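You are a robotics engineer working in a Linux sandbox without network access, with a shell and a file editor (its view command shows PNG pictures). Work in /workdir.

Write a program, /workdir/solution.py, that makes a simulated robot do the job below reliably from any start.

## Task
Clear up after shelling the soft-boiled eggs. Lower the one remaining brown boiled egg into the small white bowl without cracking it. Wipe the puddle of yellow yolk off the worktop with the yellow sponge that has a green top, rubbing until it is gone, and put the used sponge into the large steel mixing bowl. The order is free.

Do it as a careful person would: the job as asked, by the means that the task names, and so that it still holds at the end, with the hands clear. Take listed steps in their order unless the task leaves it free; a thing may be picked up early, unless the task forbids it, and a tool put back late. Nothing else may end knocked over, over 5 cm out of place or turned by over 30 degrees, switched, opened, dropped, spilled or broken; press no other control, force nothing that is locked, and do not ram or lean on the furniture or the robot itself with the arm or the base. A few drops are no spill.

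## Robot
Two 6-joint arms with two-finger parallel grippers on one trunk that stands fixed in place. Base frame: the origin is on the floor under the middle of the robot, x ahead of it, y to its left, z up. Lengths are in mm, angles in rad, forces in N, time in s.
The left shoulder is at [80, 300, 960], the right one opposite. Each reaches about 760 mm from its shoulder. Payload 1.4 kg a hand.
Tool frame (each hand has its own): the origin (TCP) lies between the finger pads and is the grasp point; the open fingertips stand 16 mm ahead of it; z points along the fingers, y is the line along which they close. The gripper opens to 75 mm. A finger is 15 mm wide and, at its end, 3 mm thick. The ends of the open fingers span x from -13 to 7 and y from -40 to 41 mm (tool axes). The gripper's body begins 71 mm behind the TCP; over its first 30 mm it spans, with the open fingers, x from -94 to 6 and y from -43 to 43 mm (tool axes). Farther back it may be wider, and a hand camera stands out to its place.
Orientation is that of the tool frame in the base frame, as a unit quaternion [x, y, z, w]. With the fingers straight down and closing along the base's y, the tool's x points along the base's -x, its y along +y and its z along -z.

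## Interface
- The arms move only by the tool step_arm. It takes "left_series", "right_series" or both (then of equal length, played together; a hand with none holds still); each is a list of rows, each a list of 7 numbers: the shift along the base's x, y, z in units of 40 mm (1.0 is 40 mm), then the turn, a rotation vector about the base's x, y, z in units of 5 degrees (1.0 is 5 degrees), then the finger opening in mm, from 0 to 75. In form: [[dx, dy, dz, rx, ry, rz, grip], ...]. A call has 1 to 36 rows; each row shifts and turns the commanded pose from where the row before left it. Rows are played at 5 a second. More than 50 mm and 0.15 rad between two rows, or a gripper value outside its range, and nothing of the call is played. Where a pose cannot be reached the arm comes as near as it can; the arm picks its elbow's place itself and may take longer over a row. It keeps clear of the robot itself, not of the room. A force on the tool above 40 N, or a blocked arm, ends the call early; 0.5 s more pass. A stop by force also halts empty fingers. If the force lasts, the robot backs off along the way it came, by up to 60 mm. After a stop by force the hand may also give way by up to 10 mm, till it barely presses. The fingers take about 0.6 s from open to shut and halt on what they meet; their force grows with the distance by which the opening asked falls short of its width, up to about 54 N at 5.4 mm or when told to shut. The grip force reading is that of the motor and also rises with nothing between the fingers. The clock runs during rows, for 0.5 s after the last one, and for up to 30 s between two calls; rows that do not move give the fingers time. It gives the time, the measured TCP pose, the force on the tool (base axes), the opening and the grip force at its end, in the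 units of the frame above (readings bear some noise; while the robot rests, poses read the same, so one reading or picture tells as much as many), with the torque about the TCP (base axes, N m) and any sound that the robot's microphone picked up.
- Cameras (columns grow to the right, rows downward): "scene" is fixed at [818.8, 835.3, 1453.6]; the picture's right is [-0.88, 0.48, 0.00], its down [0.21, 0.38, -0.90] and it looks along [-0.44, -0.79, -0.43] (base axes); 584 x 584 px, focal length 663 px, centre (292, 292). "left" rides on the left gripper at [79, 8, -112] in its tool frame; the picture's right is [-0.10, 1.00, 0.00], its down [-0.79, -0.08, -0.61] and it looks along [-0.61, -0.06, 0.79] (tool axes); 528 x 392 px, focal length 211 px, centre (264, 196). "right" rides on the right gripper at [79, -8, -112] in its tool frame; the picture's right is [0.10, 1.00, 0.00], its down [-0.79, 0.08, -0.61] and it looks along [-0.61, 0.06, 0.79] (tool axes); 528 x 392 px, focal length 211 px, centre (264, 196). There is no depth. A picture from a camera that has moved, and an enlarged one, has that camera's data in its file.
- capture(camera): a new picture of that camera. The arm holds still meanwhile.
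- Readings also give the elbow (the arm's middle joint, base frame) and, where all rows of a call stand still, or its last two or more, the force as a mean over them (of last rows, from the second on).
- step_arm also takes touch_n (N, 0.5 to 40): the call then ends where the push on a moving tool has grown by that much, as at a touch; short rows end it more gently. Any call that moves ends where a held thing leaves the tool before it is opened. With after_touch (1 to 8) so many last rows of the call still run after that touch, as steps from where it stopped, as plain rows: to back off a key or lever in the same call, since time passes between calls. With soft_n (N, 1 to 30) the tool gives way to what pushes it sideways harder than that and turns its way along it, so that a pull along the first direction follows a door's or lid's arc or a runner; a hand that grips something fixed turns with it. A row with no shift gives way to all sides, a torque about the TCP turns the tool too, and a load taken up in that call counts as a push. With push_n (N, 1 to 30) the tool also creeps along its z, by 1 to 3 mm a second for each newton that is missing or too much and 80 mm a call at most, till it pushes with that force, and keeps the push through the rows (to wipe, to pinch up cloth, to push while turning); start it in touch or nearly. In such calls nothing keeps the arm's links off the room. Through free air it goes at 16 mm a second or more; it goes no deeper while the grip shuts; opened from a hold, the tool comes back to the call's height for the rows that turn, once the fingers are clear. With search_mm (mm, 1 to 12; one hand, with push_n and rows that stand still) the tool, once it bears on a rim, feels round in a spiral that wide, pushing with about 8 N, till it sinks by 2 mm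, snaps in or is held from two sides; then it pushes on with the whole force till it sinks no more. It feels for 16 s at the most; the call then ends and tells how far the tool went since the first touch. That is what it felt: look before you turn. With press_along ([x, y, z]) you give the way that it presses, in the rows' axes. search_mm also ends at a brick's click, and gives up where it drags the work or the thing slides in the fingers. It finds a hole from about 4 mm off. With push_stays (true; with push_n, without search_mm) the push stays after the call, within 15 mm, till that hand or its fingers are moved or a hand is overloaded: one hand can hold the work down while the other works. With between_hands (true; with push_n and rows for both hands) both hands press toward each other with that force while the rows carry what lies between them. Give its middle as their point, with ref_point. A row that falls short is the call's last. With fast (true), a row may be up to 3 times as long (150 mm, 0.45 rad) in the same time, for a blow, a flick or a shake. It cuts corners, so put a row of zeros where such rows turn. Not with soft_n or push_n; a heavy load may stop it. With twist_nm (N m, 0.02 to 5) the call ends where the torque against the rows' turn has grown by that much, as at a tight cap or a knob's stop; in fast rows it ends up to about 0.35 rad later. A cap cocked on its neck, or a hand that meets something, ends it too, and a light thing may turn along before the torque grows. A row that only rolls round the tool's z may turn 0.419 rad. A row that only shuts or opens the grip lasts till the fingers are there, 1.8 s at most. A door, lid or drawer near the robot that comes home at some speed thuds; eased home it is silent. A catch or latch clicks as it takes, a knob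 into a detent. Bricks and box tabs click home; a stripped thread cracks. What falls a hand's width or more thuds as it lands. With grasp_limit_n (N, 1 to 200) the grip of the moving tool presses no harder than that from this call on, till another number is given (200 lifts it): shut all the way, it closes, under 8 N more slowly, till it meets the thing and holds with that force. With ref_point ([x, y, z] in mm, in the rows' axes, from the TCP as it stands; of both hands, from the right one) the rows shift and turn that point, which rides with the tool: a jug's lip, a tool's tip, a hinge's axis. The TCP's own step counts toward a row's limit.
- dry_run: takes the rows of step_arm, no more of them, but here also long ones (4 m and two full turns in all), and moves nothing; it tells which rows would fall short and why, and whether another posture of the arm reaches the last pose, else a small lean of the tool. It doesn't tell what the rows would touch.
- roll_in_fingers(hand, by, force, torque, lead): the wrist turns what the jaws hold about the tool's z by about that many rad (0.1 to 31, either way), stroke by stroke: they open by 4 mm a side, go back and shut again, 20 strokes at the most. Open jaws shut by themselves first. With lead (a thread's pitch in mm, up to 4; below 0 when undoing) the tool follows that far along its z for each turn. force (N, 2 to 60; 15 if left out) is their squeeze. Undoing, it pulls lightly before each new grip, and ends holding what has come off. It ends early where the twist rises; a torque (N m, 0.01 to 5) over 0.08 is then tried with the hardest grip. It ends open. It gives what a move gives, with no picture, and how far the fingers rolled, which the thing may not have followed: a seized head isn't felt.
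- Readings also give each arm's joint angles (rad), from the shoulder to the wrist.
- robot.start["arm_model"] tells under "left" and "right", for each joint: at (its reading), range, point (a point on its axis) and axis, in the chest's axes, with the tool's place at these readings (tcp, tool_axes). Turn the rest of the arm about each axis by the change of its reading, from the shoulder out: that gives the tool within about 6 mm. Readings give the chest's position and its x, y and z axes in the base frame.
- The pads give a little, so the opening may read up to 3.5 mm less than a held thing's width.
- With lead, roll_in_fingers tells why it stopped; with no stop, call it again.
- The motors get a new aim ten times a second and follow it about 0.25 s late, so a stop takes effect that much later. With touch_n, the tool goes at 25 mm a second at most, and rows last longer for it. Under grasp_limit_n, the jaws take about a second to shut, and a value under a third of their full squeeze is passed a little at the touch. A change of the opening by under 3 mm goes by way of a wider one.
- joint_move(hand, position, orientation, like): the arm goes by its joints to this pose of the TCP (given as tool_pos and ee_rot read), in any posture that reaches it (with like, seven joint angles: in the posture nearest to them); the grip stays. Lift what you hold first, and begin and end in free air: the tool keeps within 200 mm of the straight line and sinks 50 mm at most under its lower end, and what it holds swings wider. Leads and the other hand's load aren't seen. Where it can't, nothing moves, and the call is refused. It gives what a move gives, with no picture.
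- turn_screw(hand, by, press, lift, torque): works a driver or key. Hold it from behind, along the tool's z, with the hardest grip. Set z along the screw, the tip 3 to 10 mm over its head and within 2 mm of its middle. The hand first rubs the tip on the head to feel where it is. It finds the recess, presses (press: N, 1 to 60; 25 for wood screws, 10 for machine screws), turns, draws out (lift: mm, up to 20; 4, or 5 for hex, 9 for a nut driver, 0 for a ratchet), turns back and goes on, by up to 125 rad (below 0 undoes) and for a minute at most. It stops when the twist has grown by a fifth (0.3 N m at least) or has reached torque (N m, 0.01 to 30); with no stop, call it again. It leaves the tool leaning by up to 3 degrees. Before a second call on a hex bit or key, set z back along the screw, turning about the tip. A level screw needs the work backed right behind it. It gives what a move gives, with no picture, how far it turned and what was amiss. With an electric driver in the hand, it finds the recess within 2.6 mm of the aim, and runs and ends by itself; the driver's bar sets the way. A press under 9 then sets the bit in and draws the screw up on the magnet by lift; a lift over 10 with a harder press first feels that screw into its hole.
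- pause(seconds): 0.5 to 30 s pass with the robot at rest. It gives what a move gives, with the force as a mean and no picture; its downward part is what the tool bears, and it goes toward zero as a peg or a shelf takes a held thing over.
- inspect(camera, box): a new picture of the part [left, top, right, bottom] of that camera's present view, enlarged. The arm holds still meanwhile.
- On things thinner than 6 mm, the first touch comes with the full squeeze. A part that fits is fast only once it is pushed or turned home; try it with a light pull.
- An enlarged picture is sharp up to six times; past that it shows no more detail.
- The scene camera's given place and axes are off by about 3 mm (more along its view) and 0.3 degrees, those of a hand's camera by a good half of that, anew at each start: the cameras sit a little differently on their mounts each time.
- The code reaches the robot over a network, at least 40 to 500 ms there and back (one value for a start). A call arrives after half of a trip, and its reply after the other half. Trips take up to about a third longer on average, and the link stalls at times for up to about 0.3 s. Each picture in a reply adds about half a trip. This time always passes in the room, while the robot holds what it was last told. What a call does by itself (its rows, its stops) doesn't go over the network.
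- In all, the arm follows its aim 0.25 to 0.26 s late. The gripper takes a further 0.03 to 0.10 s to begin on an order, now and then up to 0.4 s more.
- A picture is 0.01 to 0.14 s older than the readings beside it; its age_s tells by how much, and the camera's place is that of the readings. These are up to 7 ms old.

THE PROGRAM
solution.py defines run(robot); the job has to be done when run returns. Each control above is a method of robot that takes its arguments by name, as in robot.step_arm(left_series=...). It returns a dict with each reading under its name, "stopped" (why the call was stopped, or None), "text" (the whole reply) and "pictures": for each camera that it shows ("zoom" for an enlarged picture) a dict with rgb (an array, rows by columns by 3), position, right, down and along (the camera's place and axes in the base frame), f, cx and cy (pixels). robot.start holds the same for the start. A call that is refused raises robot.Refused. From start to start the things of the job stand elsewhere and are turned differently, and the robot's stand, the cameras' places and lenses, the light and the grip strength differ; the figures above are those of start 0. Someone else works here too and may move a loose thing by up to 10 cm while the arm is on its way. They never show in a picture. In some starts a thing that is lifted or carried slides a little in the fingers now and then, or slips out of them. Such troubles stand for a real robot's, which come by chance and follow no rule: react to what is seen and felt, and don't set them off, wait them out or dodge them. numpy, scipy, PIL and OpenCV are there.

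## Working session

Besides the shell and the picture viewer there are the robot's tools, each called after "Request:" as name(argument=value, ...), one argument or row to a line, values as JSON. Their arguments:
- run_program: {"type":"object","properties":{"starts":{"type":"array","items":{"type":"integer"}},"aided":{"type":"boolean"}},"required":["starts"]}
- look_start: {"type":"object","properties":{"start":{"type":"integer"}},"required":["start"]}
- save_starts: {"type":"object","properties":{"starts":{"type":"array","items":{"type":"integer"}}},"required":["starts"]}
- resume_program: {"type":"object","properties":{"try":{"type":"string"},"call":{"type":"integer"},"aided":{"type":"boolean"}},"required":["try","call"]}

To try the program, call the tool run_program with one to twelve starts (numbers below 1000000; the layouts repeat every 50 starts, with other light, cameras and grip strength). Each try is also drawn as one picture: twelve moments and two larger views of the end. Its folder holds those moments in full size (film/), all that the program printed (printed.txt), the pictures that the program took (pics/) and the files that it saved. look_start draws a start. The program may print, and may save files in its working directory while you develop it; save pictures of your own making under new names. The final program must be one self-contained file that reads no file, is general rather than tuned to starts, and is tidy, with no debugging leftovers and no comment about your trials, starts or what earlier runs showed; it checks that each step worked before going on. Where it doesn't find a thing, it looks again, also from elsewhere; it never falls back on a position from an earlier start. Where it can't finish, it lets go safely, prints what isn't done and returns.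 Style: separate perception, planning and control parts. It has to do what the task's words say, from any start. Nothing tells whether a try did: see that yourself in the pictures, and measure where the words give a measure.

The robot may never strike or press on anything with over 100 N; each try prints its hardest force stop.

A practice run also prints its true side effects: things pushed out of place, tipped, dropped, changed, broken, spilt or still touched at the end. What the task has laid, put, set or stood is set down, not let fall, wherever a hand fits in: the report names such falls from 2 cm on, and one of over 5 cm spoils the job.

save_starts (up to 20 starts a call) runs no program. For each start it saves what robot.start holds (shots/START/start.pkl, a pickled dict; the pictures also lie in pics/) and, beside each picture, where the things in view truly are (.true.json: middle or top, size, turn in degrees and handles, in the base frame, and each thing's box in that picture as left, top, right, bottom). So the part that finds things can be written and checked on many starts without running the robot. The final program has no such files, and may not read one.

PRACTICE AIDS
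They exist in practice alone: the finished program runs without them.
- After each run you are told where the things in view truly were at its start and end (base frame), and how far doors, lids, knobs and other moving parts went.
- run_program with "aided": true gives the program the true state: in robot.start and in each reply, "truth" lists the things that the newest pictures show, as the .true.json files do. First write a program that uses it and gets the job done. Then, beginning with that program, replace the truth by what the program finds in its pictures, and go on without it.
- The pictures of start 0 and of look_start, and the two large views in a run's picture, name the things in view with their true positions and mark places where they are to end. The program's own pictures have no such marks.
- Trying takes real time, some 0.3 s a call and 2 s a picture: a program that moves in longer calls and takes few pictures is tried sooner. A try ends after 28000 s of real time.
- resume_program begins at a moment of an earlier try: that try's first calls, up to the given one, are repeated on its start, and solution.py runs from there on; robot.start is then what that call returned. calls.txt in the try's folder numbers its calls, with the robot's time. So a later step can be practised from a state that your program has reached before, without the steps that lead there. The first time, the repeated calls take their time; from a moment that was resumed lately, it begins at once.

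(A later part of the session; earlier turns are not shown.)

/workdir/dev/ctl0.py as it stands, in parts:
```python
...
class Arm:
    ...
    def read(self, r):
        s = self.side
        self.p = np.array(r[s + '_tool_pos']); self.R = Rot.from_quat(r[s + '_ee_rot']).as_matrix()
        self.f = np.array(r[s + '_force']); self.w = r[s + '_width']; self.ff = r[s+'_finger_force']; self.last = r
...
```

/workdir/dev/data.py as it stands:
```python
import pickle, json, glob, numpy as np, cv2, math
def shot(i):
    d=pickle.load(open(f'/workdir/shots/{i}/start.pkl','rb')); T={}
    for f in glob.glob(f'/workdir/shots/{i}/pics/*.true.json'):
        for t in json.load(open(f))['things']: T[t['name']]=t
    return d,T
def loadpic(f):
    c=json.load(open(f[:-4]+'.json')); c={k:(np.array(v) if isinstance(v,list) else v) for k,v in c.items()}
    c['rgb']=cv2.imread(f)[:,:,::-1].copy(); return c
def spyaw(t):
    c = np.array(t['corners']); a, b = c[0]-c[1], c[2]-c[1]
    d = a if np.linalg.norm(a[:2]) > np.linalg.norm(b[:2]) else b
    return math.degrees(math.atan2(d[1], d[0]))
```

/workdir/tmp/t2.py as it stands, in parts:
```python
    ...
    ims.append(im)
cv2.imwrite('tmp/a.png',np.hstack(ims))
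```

```bash
cd /workdir; mkdir -p src; cat > src/0_head.py <<'E'
"""Clear up after shelling the eggs.

The left hand lowers the egg into the white bowl. The right hand wipes up the yolk
with the sponge and sets the sponge down in the steel bowl.

Lengths are in mm and in the base frame. A pose is a pair of the TCP's place and a
matrix whose columns are the tool's axes.
"""
import itertools
import math
from dataclasses import dataclass

import cv2
import numpy as np
from scipy.ndimage import map_coordinates
from scipy.optimize import least_squares
from scipy.spatial.transform import Rotation

# ======================================================================================
# The things of the job, and geometry
# ======================================================================================

WORKTOP = 900.0
WORK_AREA = np.array([[270.0, -640.0], [860.0, 640.0]])
EGG_HALF = np.array([28.5, 21.7, 21.7])
SPONGE_HALF = np.array([45.0, 30.0, 16.0])
SCOURER = 8.0  # thickness of the sponge's green layer


@dataclass(frozen=True)
class BowlShape:
    """A bowl: its wall as (radius, height) from the middle to the rim, and its lip's width."""
    name: str
    wall: tuple
    lip: float

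    @property
    def radius(self):
        return self.wall[-1][0]

    @property
    def height(self):
        return self.wall[-1][1]


WHITE_BOWL = BowlShape("white bowl", ((0, 6), (28, 6), (46, 16), (61, 32), (71, 51), (75, 67)), 4.0)
STEEL_BOWL = BowlShape("steel bowl", ((0, 1), (45, 1), (68, 19), (87, 43), (99, 72), (103, 97), (110, 99)), 7.0)


@dataclass
class Thing:
    """Where a thing lies: its middle, and its axes (length, width, height) as columns."""
    centre: np.ndarray
    axes: np.ndarray

    @property
    def yaw(self):
        return math.degrees(math.atan2(self.axes[1, 0], self.axes[0, 0]))


X, Y, UP = np.eye(3)


def unit(v):
    return v / np.maximum(np.linalg.norm(v, axis=-1, keepdims=True), 1e-9)


def rotation(vector):
    return Rotation.from_rotvec(vector).as_matrix()


def rotation_vector(matrix):
    return Rotation.from_matrix(matrix).as_rotvec()


def about(axis, radians):
    return rotation(np.multiply.outer(radians, axis))


def yawed(degrees):
    return about(UP, np.radians(degrees))


def wrap(angle, period):
    return (angle + period / 2) % period - period / 2


def flat_distance(a, b):
    return np.linalg.norm((np.asarray(a) - b)[..., :2], axis=-1)


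def grid(*values):
    return np.array(list(itertools.product(*values)), float)


def in_work_area(point):
    return np.all((point[..., :2] > WORK_AREA[0]) & (point[..., :2] < WORK_AREA[1]), axis=-1)


E
cat > src/1_perc.py <<'E'
# ======================================================================================
# Perception
# ======================================================================================

class View:
    """A picture with its camera's geometry and two colour measures that ignore brightness."""

    def __init__(self, picture):
        self.rgb = np.ascontiguousarray(picture["rgb"], dtype=np.uint8)
        self.origin = np.array(picture["position"], float)
        self.axes = np.array([picture[key] for key in ("right", "down", "along")], float)
        self.focal = float(picture["f"])
        self.middle = np.array([picture["cx"], picture["cy"]]) - 0.5
        self.size = np.array(self.rgb.shape[1::-1])
        smooth = cv2.GaussianBlur(self.rgb.astype(np.float32) / 255, (0, 0), 0.7)
        self.value = smooth.max(axis=2)
        scale = np.maximum(self.value, 0.15)
        self.redness = (smooth[..., 0] - smooth[..., 1]) / scale
        self.yellowness = (smooth[..., 1] - smooth[..., 2]) / scale

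    def turn(self, matrix, pivot):
        self.origin = pivot + matrix @ (self.origin - pivot)
        self.axes = self.axes @ matrix.T

    def project(self, points):
        local = (points - self.origin) @ self.axes.T
        return local[..., :2] / np.maximum(local[..., 2:], 1.0) * self.focal + self.middle

    def rays(self, pixels):
        return unit((pixels - self.middle) / self.focal @ self.axes[:2] + self.axes[2])

    def on_level(self, pixels, height):
        rays = self.rays(pixels)
        return self.origin + rays * (height - self.origin[2]) / np.minimum(rays[..., 2:], -1e-3)

    def shows(self, pixels, border=0):
        return np.all((pixels >= border) & (pixels <= self.size - 1 - border), axis=-1)


def blobs(mask, least, opening=3):
    """The connected patches of a mask, the largest first, each as a mask."""
    mask = mask.astype(np.uint8)
    if opening:
        mask = cv2.morphologyEx(mask, cv2.MORPH_OPEN, disc(opening))
    count, labels, stats, _ = cv2.connectedComponentsWithStats(mask)
    order = sorted(range(1, count), key=lambda i: -stats[i, cv2.CC_STAT_AREA])
    return [labels == i for i in order[:40] if stats[i, cv2.CC_STAT_AREA] >= least]


def disc(size):
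    return cv2.getStructuringElement(cv2.MORPH_ELLIPSE, (size, size))


def grown(mask, pixels):
    return cv2.dilate(mask.astype(np.uint8), disc(2 * pixels + 1)) > 0


def pixels_of(mask):
    return np.argwhere(mask)[:, ::-1].astype(float)


# ---- Convex things, by their outline

BEARINGS = about(UP, np.linspace(0, 2 * math.pi, 48, endpoint=False))[:, :2, 0]


def outline(pixels):
    """How far a set of pixels extends along each bearing."""
    return (pixels @ BEARINGS.T).max(axis=0)


def egg_surface():
    along, around = grid(np.linspace(0, math.pi, 21), np.linspace(0, 2 * math.pi, 28, endpoint=False)).T
    girth = np.sin(along) * (1 - 0.1 * np.cos(along))
    return np.column_stack([np.cos(along), girth * np.cos(around), girth * np.sin(around)]) * EGG_HALF


def sponge_surface(low, high, corner=6.0, edge=1.5):
    """The rounded corners of the sponge's slice between two heights."""
    points = []
    for sx, sy, angle in grid((-1, 1), (-1, 1), np.linspace(0, math.pi / 2, 5)):
        for z, radius in ((low, corner - edge), (low + edge, corner), (high - edge, corner), (high, corner - edge)):
            points.append([sx * (SPONGE_HALF[0] - corner + radius * math.cos(angle)),
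                           sy * (SPONGE_HALF[1] - corner + radius * math.sin(angle)), z])
    return np.array(points)


EGG_SURFACE = egg_surface()
SPONGE_SURFACE = sponge_surface(-SPONGE_HALF[2], SPONGE_HALF[2])
SCOURER_SURFACE = sponge_surface(SPONGE_HALF[2] - SCOURER, SPONGE_HALF[2])


def fit_outline(view, parts, height, rest=np.eye(3), yaws=(0, 45, 90, 135), lean=1.0):
    """Fit a body that rests with its middle at about this height to (mask, surface) pairs.

    Gives the thing and the misfit in mm. Where the picture's border cuts an outline,
    that stretch is left out. `lean` is how many degrees the body may easily lean.
    """
    seen = []
    for mask, surface in parts:
        pixels = pixels_of(mask)
        whole = view.shows(pixels[(pixels @ BEARINGS.T).argmax(axis=0)], 2)
        seen.append((outline(pixels) + 0.3, whole, surface @ rest.T))
    if seen[0][1].mean() < 0.5:
        return None, math.inf
    pixels = pixels_of(parts[0][0])
    ray = view.rays(pixels.mean(axis=0))
    spread = np.linalg.norm(view.rays(pixels) - ray, axis=1).max()
    middle = seen[0][2].mean(axis=0)
    distance = 0.85 * np.linalg.norm(seen[0][2] - middle, axis=1).max() / spread
    start = view.origin + ray * distance - middle
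    mm_per_pixel = distance * (ray @ view.axes[2]) ** 1.5 / view.focal
    noise = 1.2 + 0.8 / mm_per_pixel

    def axes(v):
        return rotation(np.radians([v[4], v[5], 0.0])) @ yawed(v[3])

    def gaps(v):
        turned = axes(v).T
        return np.concatenate([(outline(view.project(surface @ turned + v[:3])) - extent)[whole]
                               for extent, whole, surface in seen])

    def residuals(v):
        ratio = gaps(v) / noise
        return np.concatenate([ratio / (1 + ratio ** 2) ** 0.25, [(v[2] - height) / 3.0], v[4:] / lean])

    best = min((least_squares(residuals, [*start, yaw, 0.0, 0.0], max_nfev=30, ftol=1e-3) for yaw in yaws),
               key=lambda fit: fit.cost).x
    misfit = np.abs(gaps(best)).mean() * mm_per_pixel + max(abs(best[2] - height) - 10, 0) / 8
    return Thing(best[:3], axes(best) @ rest), misfit


def may_lie_on_worktop(view, mask, height, reach):
    """Whether a patch fits a thing at this height that extends over (least, most) from its middle."""
    pixels = pixels_of(mask)
    ray = view.rays(pixels.mean(axis=0))
    spread = np.linalg.norm(view.rays(pixels) - ray, axis=1).max()
    places = view.origin + np.outer(np.linspace(*reach, 40) / spread, ray)
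    return np.any(in_work_area(places) & (np.abs(places[:, 2] - height) < 22))


def egg_patches(view):
    brown = (view.redness > 0.21) & (view.yellowness > 0.06) & (view.yellowness < 0.42)
    brown &= view.redness + view.yellowness > 0.42
    yolk = grown(yolk_colour(view), 1)
    for rough in blobs(brown & ~yolk, 50, opening=5):
        colour = view.redness + 0.5 * view.yellowness
        level = 0.5 * (np.percentile(colour[rough], 60) + 0.2)
        yield from blobs(grown(rough, 3) & (colour > level) & ~yolk, 50, opening=5)[:1]


def find_egg(view, level=WORKTOP, tolerance=2.0):
    height = level + EGG_HALF[2] - 1
    fits = [fit_outline(view, [(mask, EGG_SURFACE)], height, yaws=(20, 110, 200, 290), lean=0.3)
            for mask in egg_patches(view) if may_lie_on_worktop(view, mask, height, (18, 33))]
    egg, misfit = min(fits, key=lambda fit: fit[1], default=(None, math.inf))
    note('egg misfit', misfit)  #DEV
    return egg if misfit < tolerance else None


def find_sponge(view, level=WORKTOP, tolerance=3.0):
    green = (view.redness < -0.1) & (view.yellowness > 0.02)
    height = level + SPONGE_HALF[2]
    fits = [fit_outline(view, [(mask, SCOURER_SURFACE)], height, lean=1.5)
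            for mask in blobs(green, 80) if may_lie_on_worktop(view, mask, height + 12, (28, 66))]
    sponge, misfit = min(fits, key=lambda fit: fit[1], default=(None, math.inf))
    note('sponge misfit', misfit)  #DEV
    return sponge if misfit < tolerance else None


# ---- Yolk, by its colour

def yolk_colour(view):
    return (view.redness > 0.13) & (view.yellowness > 0.44) & (view.redness + view.yellowness > 0.66)


# ---- Bowls, by the edges of their rim and wall

class Edges:
    """Tells how well the edges of a picture run along given curves."""

    def __init__(self, view, blur):
        self.view = view
        grey = np.log(view.rgb.astype(np.float32).mean(axis=2) + 25)
        grey = cv2.GaussianBlur(grey, (0, 0), 0.8)
        dv, du = np.gradient(grey)
        strength = du ** 2 + dv ** 2
        weight = 1 / (strength + 0.035 * np.sqrt(strength) + 1e-5)
        self.fields = [cv2.GaussianBlur(field * weight, (0, 0), blur) for field in (du ** 2 - dv ** 2, 2 * du * dv)]

    def along(self, points, tangents):
        """From 1 on a sharp edge along the curve, over 0 on a blank, to -1 on one across it."""
        pixels = self.view.project(points)
        u, v = np.moveaxis(unit(self.view.project(points + tangents) - pixels), -1, 0)
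        cos, sin = (map_coordinates(field, [pixels[..., 1], pixels[..., 0]], order=1) for field in self.fields)
        return cos * (v ** 2 - u ** 2) - sin * 2 * u * v


def bowl_score(edges, shape, feet, count):
    """How well the picture shows this bowl standing at each of these places."""
    ring = about(UP, np.linspace(0, 2 * math.pi, count, endpoint=False))
    top = feet[:, None] + UP * shape.height
    outer, inner = (edges.along(top + ring[:, :, 0] * radius, ring[:, :, 1]).mean(axis=1)
                    for radius in (shape.radius, shape.radius - shape.lip))
    radii, heights = np.array(shape.wall[1:]).T
    z = np.linspace(0.25, 0.85, 7) * shape.height
    r = np.interp(z, heights, radii)
    slope = np.gradient(r, z)
    to_camera = edges.view.origin - feet
    cosine = (r - slope * (z - to_camera[:, 2:])) / np.linalg.norm(to_camera[:, :2], axis=1, keepdims=True)
    flanks = 0.0
    for side in (-1, 1):
        angle = np.arctan2(to_camera[:, 1:2], to_camera[:, :1]) + side * np.arccos(np.clip(cosine, -1, 1))
        points = feet[:, None] + np.stack([r * np.cos(angle), r * np.sin(angle), z + 0 * angle], axis=-1)
        flanks += (edges.along(points, unit(np.gradient(points, axis=1))) * (cosine < 1)).mean(axis=1)
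    return 0.5 * outer + 0.25 * inner + 0.125 * flanks


def find_bowl(view, shape, level=WORKTOP, near=None, slack=0.0, least=0.25):
    """The middle of the bowl's foot. `slack` is how far its height may differ from the level."""
    low, high = WORK_AREA if near is None else (near[:2] - 140, near[:2] + 140)
    feet = grid(np.arange(low[0], high[0], 6), np.arange(low[1], high[1], 6), [level])
    feet = feet[view.shows(view.project(feet + UP * shape.height), -20)]
    if not len(feet):
        return None
    rough = bowl_score(Edges(view, 2.2), shape, feet, 36)
    edges, found = Edges(view, 0.7), []
    for _ in range(5):
        foot = feet[rough.argmax()]
        rough[flat_distance(feet, foot) < 20] = -1
        for step in (3.0, 1.5, 0.6):
            steps = np.arange(-4, 5) * step
            tries = foot + grid(steps, steps, steps if slack else [0])
            tries = tries[np.abs(tries[:, 2] - level) <= slack]
            scores = bowl_score(edges, shape, tries, 90)
            foot = tries[scores.argmax()]
        found.append((scores.max(), foot))
    score, foot = max(found, key=lambda entry: entry[0])
    note(shape.name, score, max([s for s, f in found if flat_distance(f, foot) > 25], default=0))  #DEV
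    return foot if score > least else None


# ---- The room's straight edges, which show how a hand's camera is truly turned

GRIPPER_IN_PICTURE = np.array([(0.39, 0.38), (0.62, 0.38), (0.85, 0.64), (0.85, 0.74), (0.69, 1.0),
                               (0.31, 1.0), (0.15, 0.74), (0.15, 0.64)], np.float32)


def straight_edges(view):
    """For each straight edge in a hand's picture, the normal of its plane of sight and a weight."""
    grey = cv2.createCLAHE(3.0, (4, 4)).apply(cv2.cvtColor(view.rgb, cv2.COLOR_RGB2GRAY))
    lines = cv2.createLineSegmentDetector().detect(grey)[0]
    ends = np.zeros((0, 2, 2)) if lines is None else lines.reshape(-1, 2, 2).astype(float)
    length = np.linalg.norm(ends[:, 0] - ends[:, 1], axis=1)
    clear = np.array([cv2.pointPolygonTest(GRIPPER_IN_PICTURE, tuple(middle), False) < 0
                      for middle in ends.mean(axis=1) / view.size], bool)
    keep = clear & (length > 14)
    rays = view.rays(ends[keep])
    return unit(np.cross(rays[:, 0], rays[:, 1])), np.minimum(length[keep], 60) / 30


E
cat > tmp/t.py <<'E'
import sys,time; sys.path.insert(0,'dev')
from data import *
N=[]
def note(*a): N.append(' '.join(f'{x:.2f}' for x in a[1:]))
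exec(open('src/0_head.py').read()+open('src/1_perc.py').read())
np.set_printoptions(precision=0,suppress=True)
for i in range(40):
    d,T=shot(i); v=View(d['pictures']['scene']); N.clear(); t=time.time()
    e=find_egg(v); s=find_sponge(v); w=find_bowl(v,WHITE_BOWL,least=0); m=find_bowl(v,STEEL_BOWL,least=0)
    print(i,'R' if v.origin[1]<0 else 'L','egg',e and (str(e.centre-T['boiled egg']['centre']),round(e.yaw)),'sp',s and (str(s.centre-T['sponge']['centre']),round(wrap(s.yaw-spyaw(T['sponge']),180))),(w-T['cereal bowl']['centre'])[:2],(m-T['steel mixing bowl']['centre'])[:2],'|'.join(N),f'{time.time()-t:.1f}s')
E
python3 tmp/t.py
```

```text
0 L egg ('[-2.  0.  2.]', 112) sp ('[-2.  4.  3.]', -4) [-3. -0.] [-1.  2.] 0.49|0.80|0.52 0.22|0.53 0.15 1.0s
1 L egg ('[7. 0. 2.]', 123) sp ('[10. -1.  2.]', 1) [ 7. -3.] [12. -4.] 1.06|0.86|0.52 0.37|0.43 0.26 1.1s
2 L egg ('[-1.  5.  3.]', 122) sp ('[1. 2. 2.]', -4) [-0.  2.] [0. 1.] 1.07|0.86|0.49 0.24|0.44 0.19 1.1s
3 L egg ('[5. 0. 2.]', 108) sp ('[ 4. -0.  4.]', -2) [ 0. -4.] [ 6. -6.] 0.65|1.19|0.43 0.29|0.43 0.21 1.0s
4 R egg None sp ('[-0. -6. -2.]', 1) [  4. -16.] [ 2. -6.] 2.77|0.45|0.55 0.20|0.55 0.20 1.0s
5 R egg None sp ('[ 3. -1.  3.]', -1) [1. 4.] [ 3. -1.] 3.14|0.43|0.55 0.34|0.55 0.18 1.2s
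6 L egg None sp ('[ 2. -3.  2.]', -3) [ 1. -7.] [ 0. -7.] 2.45|0.53|0.48 0.25|0.53 0.21 1.3s
7 L egg ('[4. 3. 3.]', 113) sp ('[ 2. -2.  1.]', 2) [2. 0.] [ 4. -1.] 0.77|0.46|0.51 0.24|0.48 0.18 1.4s
8 L egg ('[5. 0. 2.]', 117) sp ('[5. 1. 2.]', 2) [ 1. -4.] [ 6. -1.] 0.81|0.73|0.57 0.27|0.49 0.21 2.0s
9 L egg ('[-5.  5.  2.]', -94) sp ('[-3.  8.  0.]', 2) [-2.  3.] [241. 344.] 1.47|0.44|0.61 0.32|0.27 0.24 1.4s
10 L egg ('[ 4. -8. -1.]', 130) sp ('[3. 6. 2.]', -1) [ 2. -1.] [4. 4.] 0.85|0.58|0.37 0.25|0.43 0.20 1.2s
11 R egg ('[ 1. -2. -0.]', 112) sp ('[ 1. -3.  0.]', -1) [ 3. -9.] [ 1. -2.] 1.19|0.22|0.63 0.45|0.50 0.30 1.4s
12 L egg ('[-2. -5.  3.]', 115) sp ('[-3. -8.  4.]', 6) [-5. -8.] [ -2. -16.] 0.75|0.89|0.45 0.27|0.49 0.00 1.0s
13 L egg ('[-1.  2.  3.]', 118) sp ('[-1.  2.  3.]', -5) [-0. -2.] [-1. -1.] 0.68|0.79|0.50 0.25|0.50 0.15 1.1s
14 L egg ('[ 0. 11.  3.]', 115) sp ('[-1. 12.  0.]', 2) [-1.  5.] [ 1. 18.] 0.69|0.18|0.56 0.24|0.51 0.16 1.6s
15 L egg ('[ 1. -1.  0.]', 119) sp ('[2. 1. 3.]', -4) [1. 3.] [4. 2.] 0.62|1.25|0.50 0.21|0.42 0.19 1.5s
16 L egg ('[-4.  3.  3.]', 122) sp ('[-5.  3.  2.]', 0) [-4.  2.] [-6. -3.] 1.29|0.76|0.48 0.26|0.49 0.20 1.1s
17 L egg ('[13.  9.  2.]', 98) sp ('[10. 11.  1.]', 0) [9. 5.] [11. 14.] 0.64|0.43|0.59 0.28|0.52 0.19 1.1s
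18 L egg ('[4. 2. 2.]', 108) sp ('[4. 4. 1.]', -2) [ 1. -3.] [4. 7.] 0.54|0.68|0.49 0.23|0.53 0.17 0.9s
19 L egg ('[ 3. 11.  3.]', 117) sp ('[ 3. 14.  2.]', 3) [2. 5.] [ 2. 16.] 0.88|0.40|0.52 0.25|0.45 0.18 1.0s
20 L egg ('[1. 7. 4.]', -96) sp ('[4. 5. 0.]', 2) [4. 2.] [ 4. 10.] 1.16|0.41|0.52 0.27|0.42 0.25 1.8s
21 R egg None sp ('[-8. -7.  0.]', 2) [-10. -14.] [-5. -5.] 3.88|0.33|0.54 0.35|0.47 0.31 1.3s
22 L egg ('[ 2. 10.  2.]', 104) sp ('[-2. 14.  1.]', 0) [-1.  8.] [-3. 18.] 0.55|0.45|0.60 0.25|0.54 0.00 1.3s
23 R egg ('[ 4. 10. -2.]', 101) sp ('[ 3.  8. -0.]', 0) [6. 6.] [3. 3.] 1.63|0.93|0.58 0.34|0.51 0.19 1.3s
24 R egg ('[-1. -9. -1.]', 115) sp ('[-0. -2. -3.]', 3) [  1. -13.] [-0. -4.] 1.35|0.91|0.59 0.36|0.48 0.29 1.0s
25 L egg ('[  2. -11.   0.]', 122) sp ('[ 5. -7.  3.]', 0) [ 3. -8.] [ 6. -6.] 0.77|0.99|0.57 0.33|0.45 0.25 1.3s
26 L egg ('[ 7. 16.  1.]', 102) sp ('[ 5. 19.  0.]', 1) [ 6. 12.] [ 8. 29.] 0.41|0.36|0.59 0.22|0.51 0.00 1.3s
27 L egg ('[9. 1. 1.]', -78) sp ('[ 9. 10.  1.]', 1) [7. 4.] [ 8. 12.] 0.81|0.39|0.60 0.22|0.49 0.00 1.0s
28 L egg ('[-4.  5.  3.]', 122) sp ('[-4.  5.  2.]', -1) [-3.  0.] [-4. 10.] 1.16|0.60|0.54 0.38|0.42 0.26 1.3s
29 R egg None sp ('[-6. -5.  2.]', -2) [-8. -2.] [-5. -1.] 2.77|0.45|0.59 0.32|0.54 0.16 1.0s
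30 R egg None sp ('[-2. -4. -4.]', 5) [  4. -27.] [  6. -16.] 3.43|1.54|0.58 0.32|0.57 0.22 1.3s
31 R egg ('[-6. 13. -1.]', -77) sp ('[-4.  8.  1.]', 2) [-8. 20.] [-3.  0.] 1.83|0.47|0.54 0.34|0.51 0.00 1.4s
32 L egg ('[4. 1. 3.]', 116) sp ('[7. 9. 6.]', -2) [ 3. -4.] [ 7. -1.] 0.58|1.03|0.46 0.20|0.45 0.21 1.0s
33 L egg ('[1. 2. 3.]', 117) sp ('[-0. -0.  2.]', 5) [ 0. -0.] [2. 1.] 0.87|0.85|0.48 0.31|0.45 0.18 1.3s
34 L egg ('[ 4. 14.  3.]', 115) sp ('[ 4. 17.  1.]', 2) [1. 6.] [ 4. 26.] 0.74|0.34|0.56 0.25|0.45 0.00 1.2s
35 R egg None sp ('[ 3. -9. -0.]', 1) [  6. -14.] [ 1. -9.] 2.41|0.29|0.62 0.47|0.53 0.32 1.3s
36 L egg ('[-6. -5.  3.]', 127) sp ('[-6. -9.  2.]', 0) [ -5. -11.] [ -7. -12.] 1.27|0.42|0.48 0.24|0.51 0.18 1.1s
37 R egg None sp ('[-1. -2. -2.]', 4) [  2. -12.] [ 1. -5.] 2.56|1.10|0.58 0.39|0.54 0.33 1.4s
38 L egg ('[ 4. -3.  3.]', 121) sp ('[ 6. -4.  4.]', 1) [ 4. -4.] [ 11. -12.] 1.19|1.37|0.47 0.42|0.42 0.27 1.3s
39 L egg ('[ 1. 13.  3.]', -52) sp None [ 0. 10.] [-1. 19.] 1.52|3.06|0.53 0.35|0.42 0.22 1.1s
```

```bash
cd /workdir; cat > tmp/t.py <<'E'
import sys,time; sys.path.insert(0,'dev')
from data import *
N=[]
def note(*a): N.append(' '.join(f'{x:.2f}' for x in a[1:]))
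exec(open('src/0_head.py').read()+open('src/1_perc.py').read())
np.set_printoptions(precision=0,suppress=True)
ims=[]
def crop(v,P,h):
    u,w=v.project(np.array(P,float)).astype(int); k=300/(2*h)
    M=np.array([[k,0,-(u-h)*k],[0,k,-(w-h)*k]])
    im=cv2.warpAffine(v.rgb[:,:,::-1],M,(300,300),flags=cv2.INTER_NEAREST)
    for m in egg_patches(v):
        cs,_=cv2.findContours(cv2.warpAffine(m.astype(np.uint8),M,(300,300),flags=cv2.INTER_NEAREST),0,1); cv2.drawContours(im,cs,-1,(0,255,0),1)
    N.clear(); e=find_egg(v,tolerance=9)
    if e:
        q=v.project(EGG_SURFACE@e.axes.T+e.centre)@M[:,:2].T+M[:,2]; cv2.polylines(im,[cv2.convexHull(q.astype(np.int32))],True,(255,0,0),1)
        cv2.putText(im,f'{e.centre-P} {e.yaw:.0f} {N[0]}',(2,14),0,0.5,(0,0,255))
    ims.append(im)
for i in (4,5,6,21,29,30,35,37,9,16):
    d,T=shot(i); crop(View(d['pictures']['scene']),T['boiled egg']['centre'],30)
for f in 'runs/003_start1/pics/011_left.png runs/003_start1/pics/013_left.png runs/003_start1/pics/017_left.png runs/004_start1/pics/010_left.png runs/004_start1/pics/012_left.png'.split():
    crop(View(loadpic(f)),[560,187,920],60)
cv2.imwrite('tmp/a.png',np.vstack([np.hstack(ims[i:i+5]) for i in (0,5,10)]))
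E
python3 tmp/t.py
```

```text
(no output)
```

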